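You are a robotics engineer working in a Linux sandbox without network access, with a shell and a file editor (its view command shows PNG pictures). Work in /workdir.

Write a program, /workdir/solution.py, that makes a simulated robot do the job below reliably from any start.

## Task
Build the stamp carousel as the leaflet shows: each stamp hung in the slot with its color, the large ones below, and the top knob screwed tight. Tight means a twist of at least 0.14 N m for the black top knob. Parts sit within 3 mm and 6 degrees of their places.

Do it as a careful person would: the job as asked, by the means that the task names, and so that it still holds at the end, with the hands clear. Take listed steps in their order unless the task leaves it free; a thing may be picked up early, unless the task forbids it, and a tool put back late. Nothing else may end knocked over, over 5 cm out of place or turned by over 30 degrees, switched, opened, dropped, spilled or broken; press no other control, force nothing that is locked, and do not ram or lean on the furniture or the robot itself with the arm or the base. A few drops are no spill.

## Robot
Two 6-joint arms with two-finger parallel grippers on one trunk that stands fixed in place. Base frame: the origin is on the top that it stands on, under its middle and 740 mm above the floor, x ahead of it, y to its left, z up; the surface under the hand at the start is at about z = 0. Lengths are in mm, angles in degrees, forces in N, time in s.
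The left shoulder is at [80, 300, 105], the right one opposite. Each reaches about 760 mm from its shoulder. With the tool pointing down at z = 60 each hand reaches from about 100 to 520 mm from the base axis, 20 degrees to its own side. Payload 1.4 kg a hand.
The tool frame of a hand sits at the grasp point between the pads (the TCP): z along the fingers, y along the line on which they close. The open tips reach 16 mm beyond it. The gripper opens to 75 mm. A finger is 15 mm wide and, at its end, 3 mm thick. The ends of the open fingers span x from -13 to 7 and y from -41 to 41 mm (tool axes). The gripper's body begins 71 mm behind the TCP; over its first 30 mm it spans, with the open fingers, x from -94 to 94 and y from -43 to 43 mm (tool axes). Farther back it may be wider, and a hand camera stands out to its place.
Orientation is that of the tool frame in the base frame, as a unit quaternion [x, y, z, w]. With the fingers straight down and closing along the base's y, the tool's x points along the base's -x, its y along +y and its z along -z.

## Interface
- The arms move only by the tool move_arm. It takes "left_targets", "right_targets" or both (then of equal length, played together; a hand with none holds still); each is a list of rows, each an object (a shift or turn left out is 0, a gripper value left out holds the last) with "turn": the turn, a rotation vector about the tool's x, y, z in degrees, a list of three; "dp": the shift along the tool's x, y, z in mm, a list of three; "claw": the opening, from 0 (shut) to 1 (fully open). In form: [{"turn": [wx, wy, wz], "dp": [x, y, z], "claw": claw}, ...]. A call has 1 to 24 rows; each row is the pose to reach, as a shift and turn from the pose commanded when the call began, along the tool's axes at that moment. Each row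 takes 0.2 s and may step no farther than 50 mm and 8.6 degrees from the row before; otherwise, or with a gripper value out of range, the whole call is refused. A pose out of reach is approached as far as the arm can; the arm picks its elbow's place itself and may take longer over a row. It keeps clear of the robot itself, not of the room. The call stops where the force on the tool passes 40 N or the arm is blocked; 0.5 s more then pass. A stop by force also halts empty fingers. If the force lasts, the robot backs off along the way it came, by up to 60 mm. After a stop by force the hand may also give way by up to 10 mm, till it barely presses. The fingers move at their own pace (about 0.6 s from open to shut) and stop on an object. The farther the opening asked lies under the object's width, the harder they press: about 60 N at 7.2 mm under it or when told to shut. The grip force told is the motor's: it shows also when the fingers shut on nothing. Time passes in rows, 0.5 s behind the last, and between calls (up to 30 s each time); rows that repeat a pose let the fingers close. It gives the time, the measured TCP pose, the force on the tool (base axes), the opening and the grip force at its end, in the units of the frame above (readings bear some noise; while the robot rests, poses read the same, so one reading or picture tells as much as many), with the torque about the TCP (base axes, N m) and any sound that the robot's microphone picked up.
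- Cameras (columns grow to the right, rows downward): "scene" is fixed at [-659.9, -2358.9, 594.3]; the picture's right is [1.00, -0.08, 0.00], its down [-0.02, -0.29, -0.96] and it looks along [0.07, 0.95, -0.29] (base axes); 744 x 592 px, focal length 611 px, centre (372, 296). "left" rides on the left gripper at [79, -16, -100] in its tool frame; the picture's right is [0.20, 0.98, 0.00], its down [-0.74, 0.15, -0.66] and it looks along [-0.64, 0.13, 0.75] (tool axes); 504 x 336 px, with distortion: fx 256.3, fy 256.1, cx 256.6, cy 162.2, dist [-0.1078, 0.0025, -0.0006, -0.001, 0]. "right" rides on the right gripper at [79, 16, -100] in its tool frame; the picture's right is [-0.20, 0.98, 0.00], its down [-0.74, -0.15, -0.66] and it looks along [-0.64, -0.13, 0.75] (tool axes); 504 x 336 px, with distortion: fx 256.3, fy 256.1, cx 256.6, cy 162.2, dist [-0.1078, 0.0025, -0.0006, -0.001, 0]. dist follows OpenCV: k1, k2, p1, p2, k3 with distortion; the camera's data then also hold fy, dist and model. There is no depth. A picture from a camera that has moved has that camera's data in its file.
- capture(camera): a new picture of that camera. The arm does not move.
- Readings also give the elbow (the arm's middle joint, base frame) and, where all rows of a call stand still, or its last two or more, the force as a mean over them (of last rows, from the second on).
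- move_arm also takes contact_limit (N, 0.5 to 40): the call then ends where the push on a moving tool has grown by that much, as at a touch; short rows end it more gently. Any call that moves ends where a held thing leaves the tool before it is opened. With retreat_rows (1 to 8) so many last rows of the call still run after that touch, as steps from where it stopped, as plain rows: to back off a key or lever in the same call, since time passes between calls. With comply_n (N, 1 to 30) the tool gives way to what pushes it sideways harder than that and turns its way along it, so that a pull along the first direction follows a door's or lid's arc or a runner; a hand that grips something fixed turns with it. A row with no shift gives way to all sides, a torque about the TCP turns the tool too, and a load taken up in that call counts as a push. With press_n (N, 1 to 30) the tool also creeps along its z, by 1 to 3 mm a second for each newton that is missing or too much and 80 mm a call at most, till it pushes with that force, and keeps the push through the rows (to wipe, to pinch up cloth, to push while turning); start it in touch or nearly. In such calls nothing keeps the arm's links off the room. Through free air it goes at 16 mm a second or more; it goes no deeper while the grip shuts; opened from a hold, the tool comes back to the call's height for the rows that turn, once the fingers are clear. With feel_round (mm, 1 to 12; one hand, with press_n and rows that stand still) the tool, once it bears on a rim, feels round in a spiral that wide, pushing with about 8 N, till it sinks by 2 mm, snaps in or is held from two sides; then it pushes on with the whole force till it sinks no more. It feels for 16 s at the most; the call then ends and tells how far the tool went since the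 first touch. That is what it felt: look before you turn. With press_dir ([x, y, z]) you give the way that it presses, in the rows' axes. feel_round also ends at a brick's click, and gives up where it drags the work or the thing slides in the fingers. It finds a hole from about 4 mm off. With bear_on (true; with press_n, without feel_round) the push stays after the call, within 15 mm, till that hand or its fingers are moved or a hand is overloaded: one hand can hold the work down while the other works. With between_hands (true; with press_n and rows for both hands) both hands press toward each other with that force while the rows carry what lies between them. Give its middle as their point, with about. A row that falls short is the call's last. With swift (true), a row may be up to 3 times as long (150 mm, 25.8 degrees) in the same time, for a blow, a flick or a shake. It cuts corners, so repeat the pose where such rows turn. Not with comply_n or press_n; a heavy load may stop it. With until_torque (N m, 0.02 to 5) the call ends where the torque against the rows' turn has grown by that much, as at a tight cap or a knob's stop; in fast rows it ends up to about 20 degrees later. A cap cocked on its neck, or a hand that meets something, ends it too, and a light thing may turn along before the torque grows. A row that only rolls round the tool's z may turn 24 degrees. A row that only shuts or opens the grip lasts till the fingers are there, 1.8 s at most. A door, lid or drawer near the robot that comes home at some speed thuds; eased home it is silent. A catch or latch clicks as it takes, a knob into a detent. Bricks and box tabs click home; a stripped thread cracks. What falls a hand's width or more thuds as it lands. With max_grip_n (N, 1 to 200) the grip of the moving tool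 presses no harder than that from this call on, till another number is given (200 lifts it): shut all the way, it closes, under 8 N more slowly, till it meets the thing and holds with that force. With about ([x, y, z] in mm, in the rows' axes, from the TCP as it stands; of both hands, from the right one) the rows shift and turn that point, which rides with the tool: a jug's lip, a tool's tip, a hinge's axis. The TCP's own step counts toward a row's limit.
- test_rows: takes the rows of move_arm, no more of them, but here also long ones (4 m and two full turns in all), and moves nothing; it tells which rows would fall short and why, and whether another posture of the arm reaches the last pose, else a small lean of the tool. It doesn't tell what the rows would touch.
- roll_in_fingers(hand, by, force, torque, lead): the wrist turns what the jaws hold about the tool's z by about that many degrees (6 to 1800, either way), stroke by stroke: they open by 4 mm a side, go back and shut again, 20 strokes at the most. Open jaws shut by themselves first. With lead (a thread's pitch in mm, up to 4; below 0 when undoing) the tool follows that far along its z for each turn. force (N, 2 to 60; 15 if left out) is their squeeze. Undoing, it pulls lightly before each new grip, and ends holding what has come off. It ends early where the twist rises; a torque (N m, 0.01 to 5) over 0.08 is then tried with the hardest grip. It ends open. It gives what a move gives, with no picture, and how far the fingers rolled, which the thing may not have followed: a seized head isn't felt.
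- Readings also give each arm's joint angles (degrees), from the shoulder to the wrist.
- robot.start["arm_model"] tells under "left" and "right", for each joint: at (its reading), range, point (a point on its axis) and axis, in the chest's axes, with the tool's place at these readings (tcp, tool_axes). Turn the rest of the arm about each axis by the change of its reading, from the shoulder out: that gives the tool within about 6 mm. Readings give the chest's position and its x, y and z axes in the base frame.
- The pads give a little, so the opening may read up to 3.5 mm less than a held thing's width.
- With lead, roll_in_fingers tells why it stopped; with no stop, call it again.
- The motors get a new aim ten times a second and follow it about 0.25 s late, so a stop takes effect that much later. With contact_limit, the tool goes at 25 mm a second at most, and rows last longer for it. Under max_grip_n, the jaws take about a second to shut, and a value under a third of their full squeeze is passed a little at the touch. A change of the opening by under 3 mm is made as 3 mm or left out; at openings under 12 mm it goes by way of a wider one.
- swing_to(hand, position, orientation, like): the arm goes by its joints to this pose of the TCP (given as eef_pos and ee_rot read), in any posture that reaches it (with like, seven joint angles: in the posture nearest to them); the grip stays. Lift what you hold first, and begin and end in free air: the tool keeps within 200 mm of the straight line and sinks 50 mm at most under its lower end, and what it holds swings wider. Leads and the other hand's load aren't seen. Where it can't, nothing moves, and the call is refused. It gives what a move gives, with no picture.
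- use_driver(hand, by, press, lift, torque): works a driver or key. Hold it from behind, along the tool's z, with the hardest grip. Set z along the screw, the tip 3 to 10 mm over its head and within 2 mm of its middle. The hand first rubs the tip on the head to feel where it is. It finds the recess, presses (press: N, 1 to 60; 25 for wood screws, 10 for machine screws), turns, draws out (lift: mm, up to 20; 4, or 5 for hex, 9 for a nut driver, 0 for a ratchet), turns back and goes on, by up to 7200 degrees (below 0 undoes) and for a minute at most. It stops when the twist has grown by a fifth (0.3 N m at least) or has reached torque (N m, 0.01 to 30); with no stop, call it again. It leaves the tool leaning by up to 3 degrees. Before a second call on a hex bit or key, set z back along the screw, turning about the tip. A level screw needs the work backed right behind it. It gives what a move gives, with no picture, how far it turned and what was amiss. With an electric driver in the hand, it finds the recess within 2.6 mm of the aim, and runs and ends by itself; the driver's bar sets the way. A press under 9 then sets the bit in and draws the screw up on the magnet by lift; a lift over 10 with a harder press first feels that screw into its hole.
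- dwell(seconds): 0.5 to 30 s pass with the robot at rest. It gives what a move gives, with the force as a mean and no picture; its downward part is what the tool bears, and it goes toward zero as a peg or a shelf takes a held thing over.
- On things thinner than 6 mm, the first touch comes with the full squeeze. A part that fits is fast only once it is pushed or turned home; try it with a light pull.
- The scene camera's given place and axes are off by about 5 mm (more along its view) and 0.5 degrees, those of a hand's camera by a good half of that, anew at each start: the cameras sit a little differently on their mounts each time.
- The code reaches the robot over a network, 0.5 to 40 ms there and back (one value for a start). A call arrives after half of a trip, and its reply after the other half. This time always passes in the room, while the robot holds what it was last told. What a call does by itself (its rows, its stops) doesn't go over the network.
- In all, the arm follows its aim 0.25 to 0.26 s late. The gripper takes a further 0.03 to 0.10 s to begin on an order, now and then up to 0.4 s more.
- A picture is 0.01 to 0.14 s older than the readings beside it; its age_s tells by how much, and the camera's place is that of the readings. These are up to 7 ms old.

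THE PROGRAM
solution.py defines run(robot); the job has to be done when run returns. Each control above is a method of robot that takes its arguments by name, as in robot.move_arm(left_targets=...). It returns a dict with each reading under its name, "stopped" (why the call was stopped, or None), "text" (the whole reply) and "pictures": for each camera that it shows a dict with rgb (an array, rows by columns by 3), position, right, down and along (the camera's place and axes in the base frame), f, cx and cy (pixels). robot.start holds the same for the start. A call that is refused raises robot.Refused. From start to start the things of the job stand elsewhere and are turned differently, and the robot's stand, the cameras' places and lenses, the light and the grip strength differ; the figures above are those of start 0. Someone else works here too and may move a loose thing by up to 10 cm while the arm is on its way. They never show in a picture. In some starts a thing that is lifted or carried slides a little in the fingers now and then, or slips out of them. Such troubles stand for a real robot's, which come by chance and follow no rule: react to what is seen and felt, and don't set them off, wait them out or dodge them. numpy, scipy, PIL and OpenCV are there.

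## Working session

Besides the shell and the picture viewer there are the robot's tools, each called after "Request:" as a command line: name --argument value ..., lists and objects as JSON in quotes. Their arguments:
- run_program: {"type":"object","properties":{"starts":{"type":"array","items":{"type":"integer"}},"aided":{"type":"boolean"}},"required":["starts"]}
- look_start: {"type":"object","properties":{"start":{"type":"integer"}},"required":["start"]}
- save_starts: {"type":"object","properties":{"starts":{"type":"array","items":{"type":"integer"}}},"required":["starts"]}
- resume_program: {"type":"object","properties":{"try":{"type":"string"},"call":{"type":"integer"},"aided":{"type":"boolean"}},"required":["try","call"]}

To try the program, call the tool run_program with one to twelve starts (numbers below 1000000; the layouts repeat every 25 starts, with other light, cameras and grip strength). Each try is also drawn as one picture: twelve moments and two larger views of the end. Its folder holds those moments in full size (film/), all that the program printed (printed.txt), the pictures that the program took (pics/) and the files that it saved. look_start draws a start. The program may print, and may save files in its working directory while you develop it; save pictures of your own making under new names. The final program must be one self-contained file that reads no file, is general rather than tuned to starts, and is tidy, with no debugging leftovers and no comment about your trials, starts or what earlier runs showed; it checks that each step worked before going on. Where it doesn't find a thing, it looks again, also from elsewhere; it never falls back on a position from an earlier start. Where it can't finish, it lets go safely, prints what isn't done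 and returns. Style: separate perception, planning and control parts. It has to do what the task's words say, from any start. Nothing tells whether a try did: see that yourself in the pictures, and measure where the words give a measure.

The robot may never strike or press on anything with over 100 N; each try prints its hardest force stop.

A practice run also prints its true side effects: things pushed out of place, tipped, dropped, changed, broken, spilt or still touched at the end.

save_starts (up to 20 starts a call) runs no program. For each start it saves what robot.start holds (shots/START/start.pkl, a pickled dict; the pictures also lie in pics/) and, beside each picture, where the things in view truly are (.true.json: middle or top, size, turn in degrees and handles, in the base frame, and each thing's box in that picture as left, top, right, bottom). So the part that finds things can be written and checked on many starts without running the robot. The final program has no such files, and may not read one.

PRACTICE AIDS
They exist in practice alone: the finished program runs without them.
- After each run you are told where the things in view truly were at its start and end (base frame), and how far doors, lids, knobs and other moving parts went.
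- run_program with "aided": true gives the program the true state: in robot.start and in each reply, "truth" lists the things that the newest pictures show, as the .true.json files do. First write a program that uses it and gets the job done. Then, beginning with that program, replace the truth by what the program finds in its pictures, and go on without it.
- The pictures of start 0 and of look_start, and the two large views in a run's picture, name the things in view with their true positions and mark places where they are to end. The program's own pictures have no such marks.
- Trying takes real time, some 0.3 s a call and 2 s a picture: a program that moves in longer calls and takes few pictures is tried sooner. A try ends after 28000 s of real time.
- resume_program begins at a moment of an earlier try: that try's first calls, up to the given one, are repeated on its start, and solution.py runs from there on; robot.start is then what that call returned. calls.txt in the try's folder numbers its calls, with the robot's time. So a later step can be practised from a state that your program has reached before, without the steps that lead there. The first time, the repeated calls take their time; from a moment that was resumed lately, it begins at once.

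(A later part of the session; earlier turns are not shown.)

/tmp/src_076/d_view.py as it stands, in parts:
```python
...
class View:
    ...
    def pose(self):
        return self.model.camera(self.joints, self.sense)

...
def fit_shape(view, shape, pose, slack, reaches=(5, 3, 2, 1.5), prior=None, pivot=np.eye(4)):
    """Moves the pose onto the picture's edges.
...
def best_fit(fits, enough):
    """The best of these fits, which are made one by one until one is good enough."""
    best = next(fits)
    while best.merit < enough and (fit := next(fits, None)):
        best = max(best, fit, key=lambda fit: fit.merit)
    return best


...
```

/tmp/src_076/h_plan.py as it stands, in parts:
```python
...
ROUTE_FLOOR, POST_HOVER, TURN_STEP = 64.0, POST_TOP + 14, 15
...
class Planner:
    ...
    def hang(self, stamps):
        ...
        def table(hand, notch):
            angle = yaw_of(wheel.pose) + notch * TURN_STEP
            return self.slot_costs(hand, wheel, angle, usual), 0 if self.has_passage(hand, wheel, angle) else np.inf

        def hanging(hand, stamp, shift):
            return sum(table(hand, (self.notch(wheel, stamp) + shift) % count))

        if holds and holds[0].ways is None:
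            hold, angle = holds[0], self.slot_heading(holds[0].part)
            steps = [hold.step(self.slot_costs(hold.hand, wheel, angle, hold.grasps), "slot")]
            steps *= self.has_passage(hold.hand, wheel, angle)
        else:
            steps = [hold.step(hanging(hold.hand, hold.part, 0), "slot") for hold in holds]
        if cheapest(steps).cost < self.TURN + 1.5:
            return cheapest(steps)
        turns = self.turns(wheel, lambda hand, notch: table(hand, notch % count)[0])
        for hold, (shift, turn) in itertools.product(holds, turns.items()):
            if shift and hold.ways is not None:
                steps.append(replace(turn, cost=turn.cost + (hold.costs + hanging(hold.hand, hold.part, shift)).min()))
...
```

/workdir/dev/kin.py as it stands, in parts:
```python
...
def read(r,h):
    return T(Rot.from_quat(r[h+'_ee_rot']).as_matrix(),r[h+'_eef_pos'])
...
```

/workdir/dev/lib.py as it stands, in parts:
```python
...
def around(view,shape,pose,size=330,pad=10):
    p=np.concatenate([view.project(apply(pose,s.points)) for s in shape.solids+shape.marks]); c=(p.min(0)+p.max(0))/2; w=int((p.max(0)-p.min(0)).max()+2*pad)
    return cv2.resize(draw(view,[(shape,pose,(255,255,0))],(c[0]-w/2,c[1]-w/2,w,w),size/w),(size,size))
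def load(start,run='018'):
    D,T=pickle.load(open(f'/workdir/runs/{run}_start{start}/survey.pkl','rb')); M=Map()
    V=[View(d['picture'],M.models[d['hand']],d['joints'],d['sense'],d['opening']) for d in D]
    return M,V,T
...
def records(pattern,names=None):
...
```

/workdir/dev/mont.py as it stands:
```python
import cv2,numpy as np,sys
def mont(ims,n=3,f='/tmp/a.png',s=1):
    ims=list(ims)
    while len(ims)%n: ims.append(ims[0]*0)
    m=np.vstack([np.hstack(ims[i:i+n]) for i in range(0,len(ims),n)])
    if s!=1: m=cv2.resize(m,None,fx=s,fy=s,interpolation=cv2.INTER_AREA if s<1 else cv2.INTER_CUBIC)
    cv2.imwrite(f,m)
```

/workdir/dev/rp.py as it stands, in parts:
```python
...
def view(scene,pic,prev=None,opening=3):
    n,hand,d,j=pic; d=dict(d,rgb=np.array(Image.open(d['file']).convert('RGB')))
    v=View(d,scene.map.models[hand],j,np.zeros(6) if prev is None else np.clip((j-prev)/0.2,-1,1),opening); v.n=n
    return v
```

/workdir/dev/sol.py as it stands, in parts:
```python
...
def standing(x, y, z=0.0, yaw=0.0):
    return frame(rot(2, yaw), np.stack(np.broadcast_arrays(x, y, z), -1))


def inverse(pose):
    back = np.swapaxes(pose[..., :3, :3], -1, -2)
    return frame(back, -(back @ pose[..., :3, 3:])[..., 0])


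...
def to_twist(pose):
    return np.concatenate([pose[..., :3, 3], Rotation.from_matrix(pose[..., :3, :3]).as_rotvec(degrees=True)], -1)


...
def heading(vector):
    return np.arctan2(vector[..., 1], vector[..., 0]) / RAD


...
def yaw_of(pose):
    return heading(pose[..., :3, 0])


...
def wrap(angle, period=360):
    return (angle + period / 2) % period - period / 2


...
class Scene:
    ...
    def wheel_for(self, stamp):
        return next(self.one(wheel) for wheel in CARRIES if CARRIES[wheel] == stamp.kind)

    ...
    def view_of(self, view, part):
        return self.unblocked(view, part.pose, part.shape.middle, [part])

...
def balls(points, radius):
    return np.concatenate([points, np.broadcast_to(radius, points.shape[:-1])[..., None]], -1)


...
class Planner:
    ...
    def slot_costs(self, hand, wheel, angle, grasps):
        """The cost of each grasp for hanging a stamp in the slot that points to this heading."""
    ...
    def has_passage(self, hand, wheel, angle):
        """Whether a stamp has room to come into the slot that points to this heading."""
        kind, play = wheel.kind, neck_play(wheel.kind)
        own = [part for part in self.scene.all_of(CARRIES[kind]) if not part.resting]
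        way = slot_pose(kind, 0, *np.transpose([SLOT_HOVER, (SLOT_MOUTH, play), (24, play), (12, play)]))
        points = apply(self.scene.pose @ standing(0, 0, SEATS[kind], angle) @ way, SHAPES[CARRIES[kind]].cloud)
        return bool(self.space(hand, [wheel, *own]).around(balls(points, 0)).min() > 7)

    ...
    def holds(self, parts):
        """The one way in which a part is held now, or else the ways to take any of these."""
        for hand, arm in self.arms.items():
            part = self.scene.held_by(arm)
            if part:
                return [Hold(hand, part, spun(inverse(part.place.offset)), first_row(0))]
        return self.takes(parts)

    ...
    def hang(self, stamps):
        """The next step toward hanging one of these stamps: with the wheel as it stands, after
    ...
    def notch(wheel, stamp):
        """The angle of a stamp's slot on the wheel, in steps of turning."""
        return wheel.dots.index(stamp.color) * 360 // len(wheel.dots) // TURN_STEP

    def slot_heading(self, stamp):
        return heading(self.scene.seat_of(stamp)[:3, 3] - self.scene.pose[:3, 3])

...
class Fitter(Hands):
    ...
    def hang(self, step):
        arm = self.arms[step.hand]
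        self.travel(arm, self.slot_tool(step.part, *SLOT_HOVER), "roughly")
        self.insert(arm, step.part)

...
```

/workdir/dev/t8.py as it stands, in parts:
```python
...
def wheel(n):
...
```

```bash
cd /workdir/runs; for r in 077_*; do echo "$r $(awk '/AUDIT /{a=1} a&&/hung/{n++} /AUDITED/{a=0; printf "%d %s | ", n, $0; n=0}' $r/trace.txt | sed 's/\[[0-9]* p[0-9]* [0-9]*s\] AUDITED//g') labels $(grep -c READ_LABEL $r/trace.txt) turns $(grep -c '] TURN' $r/trace.txt) tables $(grep -c '] TABLE' $r/trace.txt) taps $(grep -c 'tapped' $r/trace.txt)"; done; grep -v "^\[.*\]   " 077_start802/trace.txt | cut -c1-110 | sed -n 7,100p
```

```text
077_start715 7  [] | 6  [] |  labels 1 turns 4 tables 0 taps 6
077_start802 7  [] | 5  [] |  labels 1 turns 8 tables 17 taps 8
077_start810 4  ['large teal stamp', 'large red stamp', 'large orange stamp'] | 5  [] |  labels 5 turns 10 tables 1 taps 6
077_start811 7  [] | 5  [] |  labels 3 turns 3 tables 4 taps 6
077_start812 7  [] | 5  [] |  labels 0 turns 3 tables 2 taps 6
077_start813 8  [] | 6  [] |  labels 2 turns 4 tables 4 taps 6
077_start814 8  [] | 5  [] |  labels 1 turns 6 tables 11 taps 8
077_start815 7  [] | 5  [] |  labels 1 turns 5 tables 2 taps 6
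077_start816 8  [] | 6  [] |  labels 2 turns 4 tables 1 taps 6
077_start817 7  [] | 5  [] |  labels 9 turns 6 tables 1 taps 6
077_start818 7  [] | 6  [] |  labels 9 turns 8 tables 2 taps 6
077_start819 7  [] | 5  [] |  labels 1 turns 5 tables 9 taps 6
[158 p46 341s] TAKE right large wheel cost 3.0 tilt 46 way 0 ang 0.0 [416.4  84.3   0. ]
[167 p48 358s] POST right large wheel cost 3.1 tilt 46 way 0 ang 0.0 [  0.    0.  110.8]
[181 p50 389s] INSPECT large wheel
[184 p51 392s] READ_LABEL large green stamp
[186 p52 395s] TAKE right large teal stamp cost 0.4 tilt 25 way 0 ang 0.0 [172.8 -57.1   0. ]
[195 p54 410s] SLOT right large teal stamp cost 0.5 tilt 25 way 0 ang 0.0 
[206 p57 431s] TAKE left large green stamp cost 1.2 tilt 25 way 0 ang 0.0 [ 145.3 -179.6    0. ]
[218 p59 455s] SLOT left large green stamp cost 0.6 tilt 25 way 0 ang 0.0 
[230 p62 481s] TURN right large green stamp cost 0.1 tilt 25 way 0 ang 0.0 
[249 p66 520s] TAKE left large pink stamp cost 1.3 tilt 33 way 0 ang 0.0 [63.8 69.2  0. ]
[258 p68 537s] SLOT left large pink stamp cost 0.9 tilt 34 way 0 ang 0.0 
[270 p71 563s] TAKE right large yellow stamp cost 1.6 tilt 33 way 0 ang 0.0 [192.1 193.    0. ]
[283 p73 588s] SLOT right large yellow stamp cost 2.0 tilt 34 way 0 ang 0.0 
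[292 p76 604s] TAKE right large orange stamp cost 1.8 tilt 12 way 0 ang 0.0 [245.4  -8.3   0. ]
[302 p78 624s] TABLE right large orange stamp cost 4.7 tilt 13 way 0 ang 0.0 [260.  23.   0.]
[311 p80 641s] TAKE right large orange stamp cost 0.2 tilt 25 way 0 ang 0.0 [259.7  21.3   0. ]
[320 p82 656s] TABLE right large orange stamp cost 4.7 tilt 26 way 0 ang 0.0 [260.   23.1   0. ]
[329 p84 670s] TAKE right large orange stamp cost 0.2 tilt 25 way 0 ang 0.0 [259.1  24.2   0. ]
[338 p86 682s] TABLE right large orange stamp cost 4.7 tilt 26 way 0 ang 0.0 [260.   23.1   0. ]
[347 p88 694s] TAKE right large orange stamp cost 0.5 tilt 12 way 0 ang 0.0 [259.5  23.7   0. ]
[356 p90 708s] TABLE right large orange stamp cost 4.7 tilt 13 way 0 ang 0.0 [260.   23.1   0. ]
[365 p92 721s] TAKE right large orange stamp cost 0.6 tilt 33 way 0 ang 0.0 [259.1  22.5   0. ]
[374 p94 734s] TABLE right large orange stamp cost 4.7 tilt 34 way 0 ang 0.0 [320.   38.1   0. ]
[383 p96 748s] TAKE right large orange stamp cost 0.6 tilt 33 way 0 ang 0.0 [320.7  38.6   0. ]
[392 p98 760s] TABLE right large orange stamp cost 4.7 tilt 33 way 0 ang 0.0 [320.   38.1   0. ]
[401 p100 772s] TAKE right large orange stamp cost 1.3 tilt 40 way 0 ang 0.0 [320.4  38.4   0. ]
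[410 p102 784s] TABLE right large orange stamp cost 4.7 tilt 41 way 0 ang 0.0 [140.   23.1   0. ]
[419 p104 799s] TAKE right large orange stamp cost 1.2 tilt 40 way 0 ang 0.0 [140.3  24.5   0. ]
[428 p106 811s] TABLE right large orange stamp cost 4.7 tilt 40 way 0 ang 0.0 [200.   -6.8   0. ]
[437 p108 825s] TAKE right large orange stamp cost 1.4 tilt 25 way 0 ang 0.0 [201.4  -6.    0. ]
[446 p110 838s] TABLE right large orange stamp cost 4.7 tilt 26 way 0 ang 0.0 [260.   23.2   0. ]
[455 p112 852s] TAKE right large orange stamp cost 1.7 tilt 12 way 0 ang 0.0 [260.   22.9   0. ]
[464 p114 864s] TABLE right large orange stamp cost 4.7 tilt 13 way 0 ang 0.0 [260.   23.2   0. ]
[473 p116 877s] TAKE right large orange stamp cost 1.8 tilt 33 way 0 ang 0.0 [259.5  23.3   0. ]
[482 p118 890s] TABLE right large orange stamp cost 4.7 tilt 34 way 0 ang 0.0 [320.   38.2   0. ]
[491 p120 904s] TAKE right large orange stamp cost 2.4 tilt 46 way 0 ang 0.0 [320.8  38.3   0. ]
[500 p122 917s] TABLE right large orange stamp cost 4.7 tilt 47 way 0 ang 0.0 [260.   23.2   0. ]
[509 p124 931s] TAKE right large orange stamp cost 2.3 tilt 46 way 0 ang 0.0 [261.4  25.3   0. ]
[518 p126 944s] TABLE right large orange stamp cost 4.7 tilt 47 way 0 ang 0.0 [260.   23.2   0. ]
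[527 p128 957s] TAKE right large orange stamp cost 2.4 tilt 40 way 0 ang 0.0 [261.3  24.9   0. ]
[536 p130 969s] TABLE right large orange stamp cost 4.7 tilt 40 way 0 ang 0.0 [140.   23.2   0. ]
[545 p132 983s] TAKE right large orange stamp cost 2.6 tilt 25 way 0 ang 0.0 [140.7  24.8   0. ]
[554 p134 996s] TABLE right large orange stamp cost 4.7 tilt 26 way 0 ang 0.0 [260.   23.2   0. ]
[563 p136 1010s] TAKE right large orange stamp cost 2.9 tilt 12 way 0 ang 0.0 [259.2  23.4   0. ]
[572 p138 1023s] TABLE right large orange stamp cost 4.7 tilt 13 way 0 ang 0.0 [260.   23.2   0. ]
[581 p140 1035s] TURN right large pink stamp cost 1.7 tilt 25 way 0 ang -60 
[599 p144 1075s] TAKE right large red stamp cost 0.5 tilt 25 way 0 ang 0.0 [200.2 118.3   0. ]
[611 p146 1099s] SLOT right large red stamp cost 0.4 tilt 25 way 0 ang 0.0 
[622 p149 1119s] TAKE left large orange stamp cost 2.6 tilt 33 way 2 ang 0.0 [259.   21.8   0. ]
[633 p151 1138s] SLOT left large orange stamp cost 1.0 tilt 33 way 0 ang 0.0 
[645 p154 1165s] TURN left large orange stamp cost 0.1 tilt 25 way 0 ang 0.0 
[661 p158 1195s] TURN right large orange stamp cost 1.9 tilt 25 way 0 ang -120 
[684 p162 1252s] TAKE left large blue stamp cost 0.2 tilt 25 way 0 ang 0.0 [286.1 241.4   0. ]
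[693 p164 1267s] SLOT left large blue stamp cost 0.2 tilt 26 way 0 ang 0.0 
[704 p167 1286s] TURN right large blue stamp cost 1.8 tilt 25 way 0 ang -75 
[725 p171 1335s] TAKE left large purple stamp cost 0.2 tilt 25 way 0 ang 0.0 [358.7 254.3   0. ]
[734 p173 1352s] SLOT left large purple stamp cost 0.4 tilt 26 way 0 ang 0.0 
[746 p176 1377s] AUDIT large stamp
[764 p183 1406s] AUDITED []
[764 p183 1406s] TAKE right short sleeve cost 0.0 tilt 40 way 0 ang 0.0 [ 302.5 -422.1    0. ]
[773 p185 1422s] POST right short sleeve cost 0.0 tilt 39 way 0 ang 0.0 [  0.   0. 113.]
[787 p188 1453s] TAKE right small wheel cost 0.0 tilt 33 way 0 ang 0.0 [ 446.6 -397.2    0. ]
[796 p190 1465s] POST right small wheel cost 0.0 tilt 33 way 0 ang 0.0 [  0.   0. 158.]
[809 p192 1492s] INSPECT small wheel
[812 p193 1495s] TAKE right small green stamp cost 2.5 tilt 33 way 0 ang 0.0 [ 376.2 -277.     0. ]
[821 p195 1509s] SLOT right small green stamp cost 2.1 tilt 34 way 0 ang 0.0 
[833 p198 1535s] TURN right small green stamp cost 2.3 tilt 25 way 0 ang 60 
[852 p202 1577s] TAKE right small blue stamp cost 0.3 tilt 25 way 0 ang 0.0 [ 254.8 -524.2    0. ]
[861 p204 1594s] SLOT right small blue stamp cost 0.1 tilt 25 way 0 ang 0.0 
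[872 p207 1614s] TAKE right small red stamp cost 0.7 tilt 33 way 0 ang 0.0 [ 319.1 -486.4    0. ]
[881 p209 1629s] SLOT right small red stamp cost 0.6 tilt 34 way 0 ang 0.0 
[892 p212 1648s] TAKE right small orange stamp cost 0.9 tilt 25 way 0 ang 0.0 [ 214.4 -439.9    0. ]
[901 p214 1662s] SLOT right small orange stamp cost 0.4 tilt 26 way 0 ang 0.0 
[914 p217 1690s] TURN right small green stamp cost 4.3 tilt 40 way 0 ang -105 
[935 p221 1741s] TAKE right small black stamp cost 2.1 tilt 40 way 0 ang 0.0 [ 300.1 -281.4    0. ]
[946 p223 1761s] SLOT right small black stamp cost 1.6 tilt 41 way 0 ang 0.0 
[957 p226 1778s] TURN right small red stamp cost 4.4 tilt 25 way 0 ang -60 
[975 p230 1818s] TAKE right small yellow stamp cost 3.6 tilt 25 way 1 ang 0.0 [ 424.9 -245.3    0. ]
[986 p232 1840s] SLOT right small yellow stamp cost 0.3 tilt 26 way 0 ang 0.0 
[997 p235 1860s] AUDIT small stamp
[1011 p240 1883s] AUDITED []
[1011 p240 1883s] TAKE right collar cost 0.3 tilt 33 way 0 ang 0.0 [ 230.4 -389.2    0. ]
[1021 p242 1902s] POST right collar cost 0.2 tilt 34 way 0 ang 0.0 [  0.   0. 188.]
[1034 p245 1926s] TAKE right knob cost 4.2 tilt 25 way 2 ang 0.0 [ 184. -306.    0.]
[1043 p247 1942s] POST right knob cost 0.8 tilt 26 way 0 ang 0.0 [  0.   0. 196.]
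```

```bash
cd /workdir; grep -n "class Planner" src/h_plan.py; sed -n '/^class Planner/,/def hang/p' src/h_plan.py | sed -n 1,175p
```

```text
154:class Planner:
class Planner:
    """Chooses steps by their costs, which grow as a pose gets cramped or awkward."""

    SWITCH, REPEAT, TURN, BLIND, OBLIQUE, RELAY, PUSH = 0.4, 1.2, 1.5, 2.0, 2.0, 4.5, 8.0

    def __init__(self, scene, arms):
        self.scene, self.arms = scene, arms
        self.first_spread = [arm.pose[1, 3] for arm in arms.values()]
        self.shunned, self.last, self.wanted = [], (None, None), None

    @property
    def hands(self):
        return [hand for hand, arm in self.arms.items() if self.scene.map.knows(arm.model)]

    @property
    def bench(self):
        if not self.scene.one("foot"):
            spread = self.first_spread + [part.pose[1, 3] for part in self.scene.parts]
            return Bench((min(spread) - 140, max(spread) + 140))
        x, y = self.scene.pose[:2, 3]
        return Bench((y - 900, y + 635), x + 210, y + 265, y + OTHER_WORK)

    def space(self, hand, ignore=(), more=(), floor=0.0, other_joints=None):
        """The room of a hand among the parts, the robot's own pieces and more hulls."""
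        other = self.arms[OTHER[hand]]
        points, tool = other.model.links(parked(other.hand) if other_joints is None else other_joints)
        foot = np.vstack([apply(arm_base(other.hand), box([0], (-60, 0, 60), [34])), np.linspace(*points[:2], 5)[:2]])
        body = np.vstack([balls(foot, 50), arm_balls(points),
                          balls(apply(tool, [[-44, 0, -90], [-10, 0, -20], [87, 0, -110]]), 60)])
        columns = [(x, y, radius, z - radius, z + radius) for x, y, z, radius in body]
        hulls = [hull for part in self.scene.parts if part not in ignore and not part.lost for hull in part.hulls]
        return Space(self.arms[hand].model, columns + [column(hull) for hull in [*hulls, *more]], self.bench, floor)

    def shun(self):
        """Makes the pose that a hand last went to costly, so that the next try is a different one."""
        self.shunned.append(self.last)

    def penalties(self, hand, tools):
        added = np.zeros(tools.shape[:-2])
        for pose in (pose for which, pose in self.shunned if which == hand):
            near = np.linalg.norm(tools[..., :2, 3] - pose[:2, 3], axis=-1) < 70
            added += 1.5 * near * (np.sum(tools[..., :3, :3] * pose[:3, :3], (-1, -2)) > 1 + 2 * np.cos(22 * RAD))
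        return added

    def table_costs(self, hand, part, pose, grasps, built=False, without=None):
        """The cost of each grasp for taking a part at this pose or leaving it there, and the number
        of its way up. With built, the carousel counts as finished."""
        space = self.space(hand, [part, without], [apply(self.scene.pose, hull) for hull in FINISHED] * built)
        opening, tools, load = GRIPS[part.kind].opening, pose @ grasps, apply(pose, part.shape.cloud)
        space.bench.other_work = min(space.bench.other_work, load[:, 1].min() - 25)
        level = abs(tools[..., 2, 1]) < (0.33 if lean_of(pose) > 45 else 0.15)
        below = np.full(level.shape, np.inf)
        below[level] = space.costs(tools[level][:, None], opening)
        room = min(8, space.around(balls(load[None], 0))[0] - 1)
        costs, ways = np.full(below.shape, np.inf), np.zeros(below.shape, int)
        for number, (slant, rise, extra) in enumerate(WAYS):
            open_ = costs > below + extra + 0.3
            start = tools[open_][:, None]
            poses = lifted(start, slant, rise * np.array([0.3, 0.65, 1]))
            cost = np.maximum(below[open_], space.costs(poses, opening)) + extra
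            cost += self.BLIND * space.model.hides(space.model.joints(poses[:, 1]), load.mean(0))
            carried = load + (poses - start)[..., None, :3, 3]
            cost[space.around(balls(carried.reshape(len(cost), 3 * len(load), 3), 0)) < room] = np.inf
            ways[open_] = np.where(cost < costs[open_], number, ways[open_])
            costs[open_] = np.minimum(cost, costs[open_])
        return costs + self.penalties(hand, tools) + 4 * np.maximum(tools[..., 2, 0], 0) ** 2, ways

    def post_costs(self, hand, part, grasps):
        """The cost of each grasp for putting a part on the post, and the height at which to let go."""
        seat = SEATS[part.kind]
        heights = np.linspace(POST_HOVER, seat, int((POST_HOVER - seat) / 14) + 2)
        tools = (self.scene.pose @ standing(0, 0, heights))[:, None, None] @ grasps
        costs = np.maximum.accumulate(self.space(hand, [part]).costs(tools[..., None, :, :], GRIPS[part.kind].opening))
        costs += np.where((heights < POST_TOP - 40) | (heights == seat), (heights - seat) / 9, np.inf)[:, None, None]
        lowest, costs = heights[costs.argmin(0)], costs.min(0) + self.penalties(hand, tools[0])
        if part.kind == "knob":
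            costs = np.max([np.roll(costs, shift, 0) for shift in range(7)], 0)
        return costs, lowest

    def slot_costs(self, hand, wheel, angle, grasps):
        """The cost of each grasp for hanging a stamp in the slot that points to this heading."""
        kind, slots = wheel.kind, len(wheel.dots)
        shape, turned = SHAPES[CARRIES[kind]], self.scene.pose @ standing(0, 0, SEATS[kind], angle)
        hulls = [apply(turned @ slot_pose(kind, slot * 360 / slots), hull)
                 for slot in (-2, -1, 1, 2) for hull in shape.bulk[::3]]
        hulls += [apply(turned, wheel.shape.bulk[0]), apply(turned, wheel.shape.bulk[1] - 13 * UP)]
        own = [part for part in self.scene.all_of(CARRIES[kind]) if not part.resting]
        space = self.space(hand, [wheel, *own], hulls)
        way = turned @ slot_pose(kind, 0, *np.transpose([SLOT_HOVER, (SLOT_MOUTH, neck_play(kind)), (0, 0), (0, 28)]))
        tools = way @ grasps[..., None, :, :]
        costs = space.costs(tools, GRIPS[CARRIES[kind]].narrow_opening) + self.penalties(hand, tools[..., 2, :, :])
        return costs + self.sight_costs(tools[..., 2, :, :] @ space.model.mount, apply(way[2], [shape.middle * UP])[0])

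    def has_passage(self, hand, wheel, angle):
        """Whether a stamp has room to come into the slot that points to this heading."""
        kind, play = wheel.kind, neck_play(wheel.kind)
        own = [part for part in self.scene.all_of(CARRIES[kind]) if not part.resting]
        way = slot_pose(kind, 0, *np.transpose([SLOT_HOVER, (SLOT_MOUTH, play), (24, play), (12, play)]))
        points = apply(self.scene.pose @ standing(0, 0, SEATS[kind], angle) @ way, SHAPES[CARRIES[kind]].cloud)
        return bool(self.space(hand, [wheel, *own]).around(balls(points, 0)).min() > 7)

    def sight_costs(self, cameras, head):
        """How badly each camera pose shows a hanging stamp: too flat, too steep, or from behind the post."""
        rays, post = unit(cameras[..., :3, 3] - head), self.scene.pose[:3, 3] - head
        slope = ((np.arcsin(rays[..., 2]) / RAD - 33) / 16) ** 2
        return np.where(slope < 4, slope, np.inf) + 4 * np.clip(1 - abs(wrap(heading(rays) - heading(post))) / 40, 0, 1)

    def holds(self, parts):
        """The one way in which a part is held now, or else the ways to take any of these."""
        for hand, arm in self.arms.items():
            part = self.scene.held_by(arm)
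            if part:
                return [Hold(hand, part, spun(inverse(part.place.offset)), first_row(0))]
        return self.takes(parts)

    def takes(self, parts, **changes):
        holds = []
        for hand, part in itertools.product(self.hands, parts):
            grasps = side_grasps(part.kind, part.place.rest, SKEWS, LEANS) if part.lying else GRIPS[part.kind].grasps
            costs, ways = self.table_costs(hand, part, part.pose, grasps, **changes)
            if part.lying:
                oblique = np.round(abs(grasps[:, 2, 1]) + abs((part.pose @ grasps)[:, 2, 1]), 2)
                best = np.argsort(costs + 10 * oblique + 99 * (oblique > 0))[:24]
                costs += 10 * oblique + self.OBLIQUE * (oblique > 0)
                grasps, costs, ways = spun(grasps[best]), first_row(costs[best]), ways[None, best]
            repeats = sum(np.isclose(grasps[..., 2, 0], grasp[2, 0]) for which, grasp in part.taken if which == hand)
            costs = costs + self.REPEAT * np.maximum(repeats - 1, 0) + self.SWITCH * (hand != self.last[0])
            holds.append(Hold(hand, part, grasps, costs, ways))
        return [hold for hold in holds if hold.costs.min() < np.inf]

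    def free_spots(self, part, hands, lying=False):
        """Places on the table, well apart, where these hands could leave and take the part."""
        post = self.scene.pose[:2, 3]
        spots = table_grid((140, 470), (post[1] - 370, post[1] + 540), 15).reshape(-1, 3)
        areas = [(post, CAROUSEL_RADIUS + 25)] + [(arm.model.base[:2, 3], 90) for arm in self.arms.values()]
        rooms = [np.linalg.norm(spots[:, :2] - centre, axis=1) - radius for centre, radius in areas]
        rooms += [other.distance(spots) - NEIGHBOURHOOD * (other is self.wanted)
                  for other in self.scene.parts if other is not part and other.resting]
        room = np.minimum(np.min(rooms, 0), self.bench.room(*spots.T)) - (55 if lying else part.shape.radius)
        merit = np.where(room > 12, np.minimum(room, 55), -np.inf)
        for hand in hands:
            merit -= 0.2 * np.maximum(abs(np.linalg.norm(spots - self.arms[hand].model.base[:3, 3], axis=1) - 330), 70)
        chosen = []
        while len(chosen) < 7 and merit.max() > -np.inf:
            chosen.append(spots[merit.argmax()])
            merit[np.linalg.norm(spots - chosen[-1], axis=1) < 60] = -np.inf
        return chosen

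    def relay(self, hold, later, rest=np.eye(4)):
        """The best way by a place on the table; later has, for each hand, the cost of each grasp from there."""
        part, lying, steps = hold.part, lean_of(rest) > 45, []
        grasps = spun(side_grasps(part.kind, rest), rest) if lying else GRIPS[part.kind].grasps
        for taker in (hand for hand in later if later[hand].min() < np.inf):
            for spot in self.free_spots(part, {hold.hand, taker}, lying):
                leaving, ways = self.table_costs(hold.hand, part, standing(*spot) @ rest, spun(hold.grasps[0], rest))
                taking = self.table_costs(taker, part, standing(*spot) @ rest, grasps, built=True)[0]
                for shift, yaw in enumerate(HEADINGS):
                    onward = (np.roll(taking, -shift, 0) + later[taker]).min() + self.RELAY
                    steps.append(hold.step(np.roll(leaving, -shift, 0) + onward, "table",
                                           pose=standing(*spot, yaw) @ rest, way=ways[shift, 0]))
        return cheapest(steps)

    def lay_down(self, hold):
        """The best way by a place where a part lies so that it can be taken again and stood up."""
        part, steps = hold.part, []
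        for rest in rests_of(part.kind)[2:]:
            grasps, later = spun(side_grasps(part.kind, rest)), {}
            for hand in self.hands:
                costs = [self.table_costs(hand, part, standing(*spot), grasps)[0] for spot in self.free_spots(part, [hand])]
                later[hand] = first_row(self.RELAY + np.min(costs + [np.full(grasps.shape[:2], np.inf)], (0, 1)))
            steps.append(self.relay(hold, later, rest))
        return cheapest(steps)

    def in_the_way(self, part):
        """Whether the carousel would touch a part, or make it too hard to take."""
```

```bash
cd /workdir/runs; awk '/AUDIT large/{a=1} a{print} /short sleeve cost/{if(a)exit}' 077_start810/trace.txt | cut -c1-150 | head -50; grep -A2 READ_LABEL 077_start817/trace.txt | grep -v close | cut -c1-130; grep "\] TA" 077_start814/trace.txt 077_start819/trace.txt | grep -B1 TABLE | cut -c10-130
```

```text
[414 p104 808s] AUDIT large stamp
[414 p104 808s]   side look left tilt 42 aside 32
[416 p105 811s]   wheel True sup 0.76 n 174 x8 [-1.1  1.6 82.9] yaw 57.1 lean 0.4
[416 p105 811s]   hung True yellow sup 0.71 n 142 x10 [-0.5  1.6  0.  -0.4  0.  -0.7] TRUE yaw 0 out -0.4
[416 p105 811s]   side look left tilt 42 aside 7
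[418 p106 813s]   wheel True sup 0.93 n 101 x1 [-0.9  0.6 82.9] yaw 56.5 lean 0.2
[418 p106 813s]   hung True purple sup 0.80 n 205 x1 [ 1.1  1.4  0.2 -0.7  0.   0.3] TRUE yaw 0 out -0.1
[418 p106 813s]   side look left tilt 42 aside 13
[421 p107 820s]   wheel True sup 0.88 n 113 x1 [-0.7  1.  82.6] yaw 56.7 lean 0.2
[421 p107 820s]   hung True green sup 0.82 n 215 x1 [-0.3  0.7  0.3  0.1 -0.3 -0.3] TRUE yaw 0 out -1.2
[421 p107 820s]   side look left tilt 42 aside -21
[423 p108 822s]   wheel True sup 0.99 n 99 x1 [-1.  -0.2 83.1] yaw 56.2 lean 0.2
[423 p108 822s]   hung True pink sup 0.80 n 206 x1 [ 0.6 -0.2  0.5  0.  -0.   0.9] TRUE yaw 0 out -0.1
[423 p108 822s]   side look right tilt 42 aside 4
[428 p109 831s]   wheel False sup 0.39 n 177 x8 [-1.  -0.2 83.1] yaw 56.2 lean 0.2
[428 p109 831s]   side look right tilt 42 aside -0
[430 p110 834s]   wheel False sup 0.61 n 150 x8 [-1.  -0.2 83.1] yaw 56.2 lean 0.2
[430 p110 834s]   side look right tilt 42 aside -36
[432 p111 836s]   wheel False sup 0.56 n 180 x8 [-1.  -0.2 83.1] yaw 56.2 lean 0.2
[432 p111 836s] AUDITED ['large teal stamp', 'large red stamp', 'large orange stamp']
[432 p111 836s] TURN right large teal stamp cost 0.0 tilt 25 way 0 ang 0.0 
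[435 p112 842s]   wheel True sup 0.91 n 124 x1 [-3.8 -3.3 84.9] yaw 56.3 lean 0.4
[435 p112 842s]   hung True teal sup 0.77 n 173 x10 [-0.2  0.5  0.4 -0.7  0.3 -0.1] TRUE yaw 0 out -1.2
[435 p112 842s] TURN right large red stamp cost 0.3 tilt 33 way 0 ang 0.0 
[438 p113 848s]   wheel True sup 0.88 n 136 x1 [-4.2 -2.5 85.5] yaw 56.5 lean 0.4
[438 p113 848s]   hung True red sup 0.75 n 80 x4 [-0.1  0.8  0.1  0.   0.1  1. ] TRUE yaw 1 out -0.9
[438 p113 848s] TURN right large orange stamp cost 0.1 tilt 25 way 0 ang 0.0 
[441 p114 854s]   wheel True sup 0.97 n 163 x1 [-3.2 -1.5 85.5] yaw 56.5 lean 0.3
[441 p114 854s]   hung True orange sup 0.80 n 87 x2 [ 0.8  0.1  0.3  0.1  0.5 -1.3] TRUE yaw -1 out -0.9
[441 p114 854s] TAKE left short sleeve cost 1.1 tilt 33 way 0 ang 0.0 [464.5 166.4   0. ]
[190 p60 408s] READ_LABEL large purple stamp
[192 p61 411s]   seen sup 0.93 n 112 x10 [ 0.7  0.8 -0.1  0.   0.   1.9] label 14.1
[192 p61 411s] READ_LABEL large red stamp
[194 p62 416s]   seen sup 0.91 n 112 x10 [-1.4  2.8  0.8  0.   0.   3. ] label 5.6
[194 p62 416s] READ_LABEL large red stamp
[196 p63 422s]   seen sup 0.95 n 93 x10 [-1.5  1.7 -0.   0.   0.   0.9] label 5.6
[196 p63 422s] READ_LABEL large red stamp
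[200 p64 430s]   seen sup 0.88 n 58 x10 [-2.7  1.  -1.1  0.   0.   1.7] label 5.7
--
[523 p137 1052s] READ_LABEL small orange stamp
[525 p138 1054s]   seen sup 0.88 n 99 x10 False label 0.0
--
[525 p138 1054s] READ_LABEL small blue stamp
[527 p139 1060s]   seen sup 0.90 n 98 x10 [-0.2  0.6  0.1  0.   0.   1.5] label 15.2
--
[572 p149 1145s] READ_LABEL small black stamp
[574 p150 1149s]   seen sup 0.88 n 107 x10 [ 0.1  0.1  0.9  0.   0.  -0.5] label 0.5
[574 p150 1149s] READ_LABEL small black stamp
[579 p151 1158s]   seen sup 0.81 n 81 x10 [ 1.  -1.5  0.1  0.   0.   3. ] label 15.0
--
[651 p166 1301s] READ_LABEL small orange stamp
[654 p167 1304s]   seen sup 0.84 n 98 x10 [ 0.  -0.1  0.   0.   0.  -1.2] label 11.9
814/trace.txt:[136 p42 307s] TAKE right knob cost 4.6 tilt 25 way 0 ang 0.0 [443.1  21.4   0. ]
814/trace.txt:[145 p44 324s] TABLE right knob cost 4.8 tilt 26 way 0 ang 0.0 [140.  -49.8   0. ]
814/trace.txt:[154 p46 340s] TAKE right large pink stamp cost 4.5 tilt 46 way 0 ang 0.0 [237.5  67.7   0. ]
814/trace.txt:[164 p48 358s] TABLE right large pink stamp cost 4.5 tilt 47 way 0 ang 0.0 [185.   85.1   0. ]

814/trace.txt:[246 p69 540s] TAKE right small red stamp cost 4.5 tilt 46 way 0 ang 0.0 [148.4  11.9   0. ]
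814/trace.txt:[255 p71 562s] TABLE right small red stamp cost 4.5 tilt 47 way 0 ang 0.0 [320. 250.   0.]
814/trace.txt:[264 p73 577s] TAKE right large pink stamp cost 4.6 tilt 60 way 0 ang 0.0 [184.3  90.4   0. ]
814/trace.txt:[273 p75 598s] TABLE right large pink stamp cost 5.9 tilt 59 way 1 ang 0.0 [410. 280.   0.]
814/trace.txt:[282 p77 612s] TAKE right large teal stamp cost 4.8 tilt 52 way 0 ang 0.0 [196.8 -96.8   0. ]
814/trace.txt:[291 p79 629s] TABLE right large teal stamp cost 5.6 tilt 52 way 0 ang 0.0 [ 455. -290.    0.]
814/trace.txt:[300 p81 645s] TAKE left knob cost 4.9 tilt 25 way 0 ang 0.0 [139.9 -49.7   0. ]
814/trace.txt:[311 p83 665s] TABLE left knob cost 4.5 tilt 26 way 0 ang 0.0 [320.  339.9   0. ]
814/trace.txt:[321 p85 682s] TAKE left collar cost 4.6 tilt 40 way 0 ang 0.0 [ 252.4 -124.1    0. ]
814/trace.txt:[331 p87 702s] TABLE left collar cost 4.5 tilt 40 way 0 ang 0.0 [350.  429.9   0. ]
814/trace.txt:[341 p89 721s] TAKE left large yellow stamp cost 4.5 tilt 12 way 0 ang 0.0 [163.5 143.4   0. ]
814/trace.txt:[350 p91 741s] TABLE left large yellow stamp cost 6.5 tilt 13 way 0 ang 0.0 [260.  414.9   0. ]
814/trace.txt:[391 p100 859s] TAKE right large purple stamp cost 8.5 tilt -46 way 1 ang 0.0 [264.1 -36.1  10.1]
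814/trace.txt:[402 p102 887s] TABLE right large purple stamp cost 8.2 tilt -47 way 0 ang 0.0 [ 260.  -140.1    0. ]

814/trace.txt:[690 p162 1502s] TAKE left large green stamp cost 8.9 tilt -15 way 6 ang 0.0 [143.8 315.3   0. ]
814/trace.txt:[699 p164 1517s] TABLE left large green stamp cost 5.9 tilt -14 way 0 ang 0.0 [185.  -95.1   0. ]

814/trace.txt:[947 p222 1995s] TAKE right small green stamp cost 8.0 tilt -15 way 4 ang 0.0 [ 148.6 -320.2    0. ]
814/trace.txt:[958 p224 2015s] TABLE right small green stamp cost 5.1 tilt -14 way 0 ang 0.0 [ 290.  -155.2    0. ]

819/trace.txt:[232 p63 477s] TAKE right large pink stamp cost 1.5 tilt 33 way 0 ang 0.0 [ 39.9 125.6   0. ]
819/trace.txt:[244 p65 501s] TABLE right large pink stamp cost 4.6 tilt 33 way 0 ang 0.0 [170.   93.8   0. ]
819/trace.txt:[253 p67 518s] TAKE right large pink stamp cost 0.1 tilt 25 way 0 ang 0.0 [169.7  94.6   0. ]
819/trace.txt:[262 p69 531s] TABLE right large pink stamp cost 4.6 tilt 25 way 0 ang 0.0 [ 320.  -311.1    0. ]
819/trace.txt:[272 p71 550s] TAKE right large pink stamp cost 0.1 tilt 25 way 0 ang 0.0 [ 319.  -312.4    0. ]
819/trace.txt:[281 p73 562s] TABLE right large pink stamp cost 4.6 tilt 25 way 0 ang 0.0 [ 320.  -311.2    0. ]
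819/trace.txt:[290 p75 575s] TAKE right large pink stamp cost 0.5 tilt 33 way 0 ang 0.0 [ 319.  -312.1    0. ]
819/trace.txt:[299 p77 587s] TABLE right large pink stamp cost 4.6 tilt 33 way 0 ang 0.0 [185.   33.7   0. ]
819/trace.txt:[309 p79 606s] TAKE right large pink stamp cost 1.2 tilt 40 way 0 ang 0.0 [184.5  34.4   0. ]
819/trace.txt:[318 p81 619s] TABLE right large pink stamp cost 4.6 tilt 41 way 0 ang 0.0 [170.   33.6   0. ]
819/trace.txt:[327 p83 632s] TAKE right large pink stamp cost 1.2 tilt 40 way 0 ang 0.0 [171.2  34.9   0. ]
819/trace.txt:[336 p85 644s] TABLE right large pink stamp cost 4.6 tilt 41 way 0 ang 0.0 [155.  153.8   0. ]
819/trace.txt:[345 p87 658s] TAKE right large pink stamp cost 1.3 tilt 25 way 0 ang 0.0 [153.1 155.2   0. ]
819/trace.txt:[354 p89 671s] TABLE right large pink stamp cost 4.6 tilt 25 way 0 ang 0.0 [ 320.  -311.3    0. ]
819/trace.txt:[364 p91 691s] TAKE right large pink stamp cost 1.7 tilt 33 way 0 ang 0.0 [ 319. -311.    0.]
819/trace.txt:[373 p93 703s] TABLE right large pink stamp cost 4.6 tilt 33 way 0 ang 0.0 [ 320.  -311.3    0. ]

819/trace.txt:[761 p182 1442s] TAKE right small red stamp cost 7.0 tilt 52 way 0 ang 0.0 [473.4 -79.    0. ]
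819/trace.txt:[771 p184 1466s] TABLE right small red stamp cost 5.0 tilt 52 way 0 ang 0.0 [140.    3.8   0. ]
```

```bash
cd /workdir/dev; cat > rl1.py <<'E'
from lib import *
class _Rec: pass
for path in sys.argv[1:]:
    run,n=path.split('/'); job=pickle.load(open(f'/workdir/runs/{run}/st/{n}.pkl','rb')); P=job.planner; sc=job.scene
    hold=P.holds([])[0]; st=hold.part; wheel=sc.wheel_for(st); a=P.slot_heading(st); b=yaw_of(wheel.pose)+P.notch(wheel,st)*TURN_STEP
    print(path,st,hold.hand,'heading',a,wrap(b),'passage',P.has_passage(hold.hand,wheel,a),P.has_passage(hold.hand,wheel,b))
    for ang in (a,b): print('  held',P.slot_costs(hold.hand,wheel,ang,hold.grasps)[0].min(),'usual',P.slot_costs(hold.hand,wheel,ang,GRIPS[st.kind].grasps).min())
    print('  ',P.hang([st]).action)
E
python3 rl1.py 077_start802/320 077_start802/338 077_start802/302 077_start819/244 077_start819/262 077_start819/281; cd ../runs; for f in 05[358]*/trace.txt 062*/trace.txt; do awk -v f=$f '/\] TAKE/{c=$0; sub(/.*cost /,"",c); c=c+0; t=1; next} /\] TABLE/{ if(t&&c<4.4) n++; t=0} /\] (SLOT|POST)/{t=0} END{if(n) printf "%s:%d ", substr(f,1,12), n}' $f; done
```

```text
077_start802/320 large orange stamp right heading -119.33700598841553 -121.21558038280239 passage False True
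  held 0.2121918182828563 usual 0.15517636841079366
  held 0.22566499839010093 usual 0.16799366596575224
   table
077_start802/338 large orange stamp right heading -119.33700598841553 -121.21558038280239 passage False True
  held 0.15456907468595654 usual 0.15542635676026487
  held 0.1681910112568969 usual 0.16824586064987898
   table
077_start802/302 large orange stamp right heading -119.33700598841553 -121.21558038280239 passage False True
  held 1.0393731945889528 usual 0.15534650253830845
  held 1.218159636429224 usual 0.16815883199536694
   table
077_start819/244 large pink stamp right heading -24.92905171237998 -25.78087158091111 passage False True
  held 0.5582201590603341 usual 0.08572748504807282
  held 0.5555414108308565 usual 0.0830261620004502
   table
077_start819/262 large pink stamp right heading -24.92905171237998 -25.78087158091111 passage False True
  held 0.09923306890419917 usual 0.08497397358819214
  held 0.09661331597796685 usual 0.08226780385063225
   table
077_start819/281 large pink stamp right heading -24.929051712379973 -25.78087158091111 passage False True
  held 0.14537893159389673 usual 0.08610215576941589
  held 0.14269363882189035 usual 0.08339621327448724
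   table
053_start415:1 055_start419:16 055_start427:1 058_start622:1 
```

```bash
cd /workdir; python3 - <<'E'
def sub(p,a,b):
    s=open(p).read(); assert s.count(a)==1,(p,a); open(p,'w').write(s.replace(a,b))
sub('src/h_plan.py','''    def has_passage(self, hand, wheel, angle):
        """Whether a stamp has room to come into the slot that points to this heading."""''','''    def has_passage(self, hand, wheel, angle, room=7.0):
        """Whether a stamp has this much room to come into the slot that points to this heading."""''')
sub('src/h_plan.py','around(balls(points, 0)).min() > 7)','around(balls(points, 0)).min() > room)')
sub('src/h_plan.py','''            hold, angle = holds[0], self.slot_heading(holds[0].part)
''','''            hold, angle = holds[0], yaw_of(wheel.pose) + self.notch(wheel, holds[0].part) * TURN_STEP
''')
sub('src/h_plan.py','steps *= self.has_passage(hold.hand, wheel, angle)','steps *= self.has_passage(hold.hand, wheel, angle, 4.5)')
E
cd dev; python3 rl1.py 077_start802/320 077_start819/262 | grep -v held; sed -n 30,60p lib.py; sed -n '/^def fit_shape/,$p' ../src/d_view.py; cd ../runs; grep -c "wheel False" 077*/trace.txt 062*/trace.txt | tr '\n' ' '
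```

```text
077_start802/320 large orange stamp right heading -119.33700598841553 -121.21558038280239 passage False True
   slot
077_start819/262 large pink stamp right heading -24.92905171237998 -25.78087158091111 passage False True
   slot
    fs=[f for f in sorted(glob.glob(run+'/pics/*.png'),key=lambda f:int(f.split('/')[-1].split('_')[0])) if not f.split('/')[-1].startswith('000')]
    L=open(run+'/trace.txt').read().splitlines(); last=int(L[-1].split()[1][1:]); index+=max(0,len([f for f in fs if 'scene' not in f])-last) if 'p0' in L[0] and not L[0].startswith('[0 ') else 0
    f=fs[index-1]; d=json.load(open(f[:-3]+'json')); d['rgb']=cv2.imread(f)[...,::-1]; return d
def records(pattern,names=None):
    for run in sorted(glob.glob(f'/workdir/runs/{pattern}')):
        if not os.path.exists(run+'/rec.pkl'): continue
        f=open(run+'/rec.pkl','rb')
        while True:
            try: name,index,hand,joints,sense,opening,S,k,flag,truth=pickle.load(f)
            except EOFError: break
            if names and name not in names: continue
            for q in S.parts: q.shape=SHAPES[q.kind]
            yield dict(run=run,name=name,index=index,S=S,part=S.parts[k],flag=flag,truth=truth,view=lambda a=(run,index),b=(S.map.models[hand],joints,sense,opening):View(picture(*a),*b))
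def true_of(T,p):
    n={'large wheel':'large stamp wheel','small wheel':'small stamp wheel'}.get(p.kind,str(p))
    return T.get(n) or next((t for k,t in T.items() if all(w in k for w in str(p).split())),None)
def views_of(run, models):
    f = open(run + '/views.pkl', 'rb'); out = []
    while True:
        try: index, hand, joints, sense, opening, truth = pickle.load(f)
        except EOFError: return out
        if index: pic = picture(run, index)
        else:
            import json; pic = json.load(open(f'{run}/pics/000_{hand}.json')); pic['rgb'] = cv2.imread(f'{run}/pics/000_{hand}.png')[..., ::-1]
        v = View(pic, models[hand], joints, sense, opening); v.truth, v.index = truth, index; out.append(v)
def fit_shape(view, shape, pose, slack, reaches=(5, 3, 2, 1.5), prior=None, pivot=np.eye(4)):
    """Moves the pose onto the picture's edges.

    slack gives how far the prior pose may be off, along and about the axes of a pivot on the shape.
    """
    prior = pose if prior is None else prior
    nudges = from_twist(0.01 * np.eye(6))
    scaled = to_twist(inverse(pivot) @ nudges @ pivot) / 0.01 / slack
    stiffness = scaled @ scaled.T
    for reach in reaches:
        line = outline(view, shape, pose)
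        if len(line.points) < 10:
            return Fit(pose, np.zeros((6, 6)), np.zeros(6), 0.0, 0)
        offsets, contrast = find_edges(view, line, reach)
        moved = view.project(apply(pose @ nudges, line.points))
        jacobian = np.sum((moved - line.pixels) * line.normals, 2).T / 0.01
        trust = contrast ** 2 / (contrast ** 2 + 8.0 ** 2) / 0.5 ** 2
        away, step = to_twist(inverse(prior) @ pose), np.zeros(6)
        for scale in np.geomspace(reach * 0.6, max(0.35, reach * 0.15), 5):
            weight = trust / (1 + ((offsets - jacobian @ step) / scale) ** 2) ** 2
            information = jacobian.T @ (jacobian * weight[:, None])
            step = np.linalg.solve(information + stiffness, jacobian.T @ (weight * offsets) - stiffness @ away)
        pose = pose @ from_twist(step)
    support = np.mean((abs(offsets - jacobian @ step) < 0.8) & (contrast > 5))
    pull = np.linalg.solve(information + 0.01 * np.eye(6), jacobian.T @ (weight * (offsets - jacobian @ step)))
    return Fit(pose, information, pull, support, len(offsets), (away + step) @ stiffness @ (away + step))


def best_fit(fits, enough):
    """The best of these fits, which are made one by one until one is good enough."""
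    best = next(fits)
    while best.merit < enough and (fit := next(fits, None)):
        best = max(best, fit, key=lambda fit: fit.merit)
    return best


def fit_near(view, shape, pose, slack, pivot, slips, enough):
    """The fit of a shape that is most likely still at this pose, but may have made one of these slips."""
    starts = [(pose, (2.5, 2, 1.5))] + [(pose @ pivot @ slip @ inverse(pivot), (9, 6, 4, 3, 2, 1.5)) for slip in slips]
    return best_fit((fit_shape(view, shape, start, slack, reaches, pose, pivot) for start, reaches in starts), enough)
077_start715/trace.txt:0 077_start802/trace.txt:0 077_start810/trace.txt:6 077_start811/trace.txt:0 077_start812/trace.txt:0 077_start813/trace.txt:0 077_start814/trace.txt:0 077_start815/trace.txt:1 077_start816/trace.txt:0 077_start817/trace.txt:1 077_start818/trace.txt:0 077_start819/trace.txt:0 062_start630/trace.txt:0 062_start631/trace.txt:0 062_start632/trace.txt:0 062_start633/trace.txt:0 062_start634/trace.txt:0 062_start635/trace.txt:0 062_start636/trace.txt:0 062_start637/trace.txt:0 062_start638/trace.txt:0 062_start639/trace.txt:0 062_start640/trace.txt:0 062_start641/trace.txt:0 
```

```bash
cd /workdir/dev; cat > wf1.py <<'E'
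from lib import *
import re
for run in sorted(glob.glob('/workdir/runs/0[4-7]*_start*')):
    if not os.path.exists(run+'/rec.pkl') or int(run[14:17])<53: continue
    bad=[int(m) for m in re.findall(r'p(\d+) \d+s\]   wheel False',open(run+'/trace.txt').read())]
    if not bad: continue
    for r in records(os.path.basename(run),['measure_wheel']):
        if r['index'] not in bad: continue
        S,w=r['S'],r['part']; view=S.view_of(r['view'](),w); back=inverse(view.pose)
        level=S.pose@standing(0,0,SEATS[w.kind],yaw_of(w.pose)); row=[]
        for slack,reaches in (((2,2,1.5,1,1,8),(8,5,3,2,1.5)),((5,5,3,1.5,1.5,8),(8,5,3,2,1.5)),((4,4,2.5,1.5,1.5,8),(16,11,8,5,3,2,1.5))):
            b=best_fit((fit_shape(view,w.shape,back@level@standing(0,0,0,t),slack,reaches,back@level) for t in (0,7,-7,14,-14,21,-21,28)),0.8)
            row.append(f'{b.merit:.2f}/{b.support:.2f}/{b.samples} {to_twist(inverse(level)@view.pose@b.pose).round()}')
        print(run[14:],r['index'],*row)
E
python3 wf1.py; grep -n "def merit" -A4 ../src/d_view.py
```

```text
053_start414 152 0.89/0.89/45 [ 1.  0. -0.  0. -0.  0.] 0.87/0.87/45 [ 2.  0. -0. -0. -1.  1.] 0.86/0.86/43 [ 1.  0. -0.  0. -0.  0.]
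053_start414 153 0.98/0.98/45 [ 0.  0. -0.  0. -0. -0.] 0.98/0.98/45 [ 0.  0. -0.  0. -0. -0.] 0.98/0.98/45 [ 0.  0. -0.  0. -0. -0.]
053_start414 154 0.96/0.96/48 [ 0. -0. -0.  0. -0.  0.] 0.96/0.96/49 [ 1. -0. -0.  0. -0.  0.] 0.94/0.94/49 [ 0. -0. -0.  0. -0.  0.]
053_start414 155 0.86/0.86/44 [ 0.  1. -0.  0. -0. -0.] 0.91/0.91/44 [ 1.  1. -0.  0. -0. -0.] 0.89/0.89/44 [ 1.  1. -0.  0. -0. -0.]
054_start409 77 0.96/0.96/49 [-1.  0. -0.  0. -0. -0.] 0.96/0.96/49 [-1.  0. -1.  0. -0. -0.] 0.96/0.96/49 [-1.  0. -1.  0. -0. -0.]
055_start422 71 0.00/0.00/0 [ 0. -0.  0.  0.  0.  0.] 0.00/0.00/0 [ 0. -0.  0.  0.  0.  0.] 0.00/0.00/0 [ 0. -0.  0.  0.  0.  0.]
055_start424 91 0.52/0.54/130 [-3.  1. -1. -1. -0. -6.] 0.52/0.52/130 [-4.  2. -1. -1. -0. -6.] 0.87/0.88/138 [-1.  1. -4.  1.  0.  0.]
058_start618 89 0.57/0.60/124 [-1. -1.  1. -1.  2.  3.] 0.61/0.62/123 [-1. -1.  1. -1.  2.  3.] 0.60/0.61/124 [-1. -1.  1. -1.  2.  3.]
058_start619 68 0.59/0.60/166 [ 0. -1. -0.  1. -0. -0.] 0.62/0.62/162 [ 0. -1. -0.  1. -0. -0.] 0.61/0.61/166 [ 0. -1. -0.  1. -0. -0.]
070_start617 20 0.59/0.63/128 [-0.  0.  1.  3.  0.  0.] 0.62/0.64/128 [-0.  0.  2.  3.  0.  0.] 0.64/0.66/128 [-0.  0.  2.  3.  0.  0.]
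070_start617 29 0.61/0.63/120 [ 0.  0.  1. -1.  2.  2.] 0.62/0.63/120 [ 0.  0.  2. -1.  2.  2.] 0.62/0.63/117 [-0.  0.  1. -0.  2. -0.]
077_start810 60 0.40/0.44/222 [-0. -4. -1. -2.  0.  6.] 0.40/0.40/238 [ 1.  1. -3. -1.  0. -6.] 0.92/0.94/232 [ -1. -10.  -2.   0.  -0.   0.]
077_start810 91 0.43/0.47/139 [-2. -2. -1.  1.  2. -6.] 0.45/0.47/139 [-2. -2. -1.  0.  2. -6.] 0.81/0.83/160 [-8. -3. -2.  0. -0.  1.]
077_start810 96 0.43/0.44/158 [-1.  1. -2. -0.  0.  8.] 0.43/0.43/162 [-1.  1. -2. -0.  0.  8.] 0.46/0.49/166 [-9.  2. -1.  0. -1. -5.]
077_start810 109 0.37/0.39/159 [ 1. -0.  0.  0. -1. 13.] 0.37/0.38/139 [-6.  3. -1. -1.  1.  8.] 0.43/0.45/137 [-7.  3.  0. -2. -1.  5.]
077_start810 110 0.57/0.61/122 [-4.  5. -1.  0. -1.  2.] 0.62/0.62/122 [-4.  5. -1.  0. -1.  2.] 0.37/0.45/130 [11.  8. -4.  1. -3. -7.]
077_start810 111 0.54/0.56/140 [-1.  2.  1.  2.  0. -4.] 0.54/0.55/145 [-1.  2.  1.  2. -0. -6.] 0.92/0.93/128 [-2.  1.  3.  0. -0.  0.]
077_start815 67 0.51/0.53/213 [ 1. -2.  1.  0. -1.  1.] 0.43/0.45/205 [ 4. -5.  1. -1. -1.  7.] 0.97/0.98/202 [-1. -0.  1. -1. -2.  1.]
077_start817 88 0.54/0.55/154 [ 2. -1.  0. -1. -0. -1.] 0.54/0.55/154 [ 2. -1.  0. -1. -0. -1.] 0.82/0.82/152 [ 0. -0.  1. -0. -2. -0.]
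164:    def merit(self):
165-        return self.support - 0.004 * min(self.surprise, 30)
166-
167-
168-def fit_shape(view, shape, pose, slack, reaches=(5, 3, 2, 1.5), prior=None, pivot=np.eye(4)):
```

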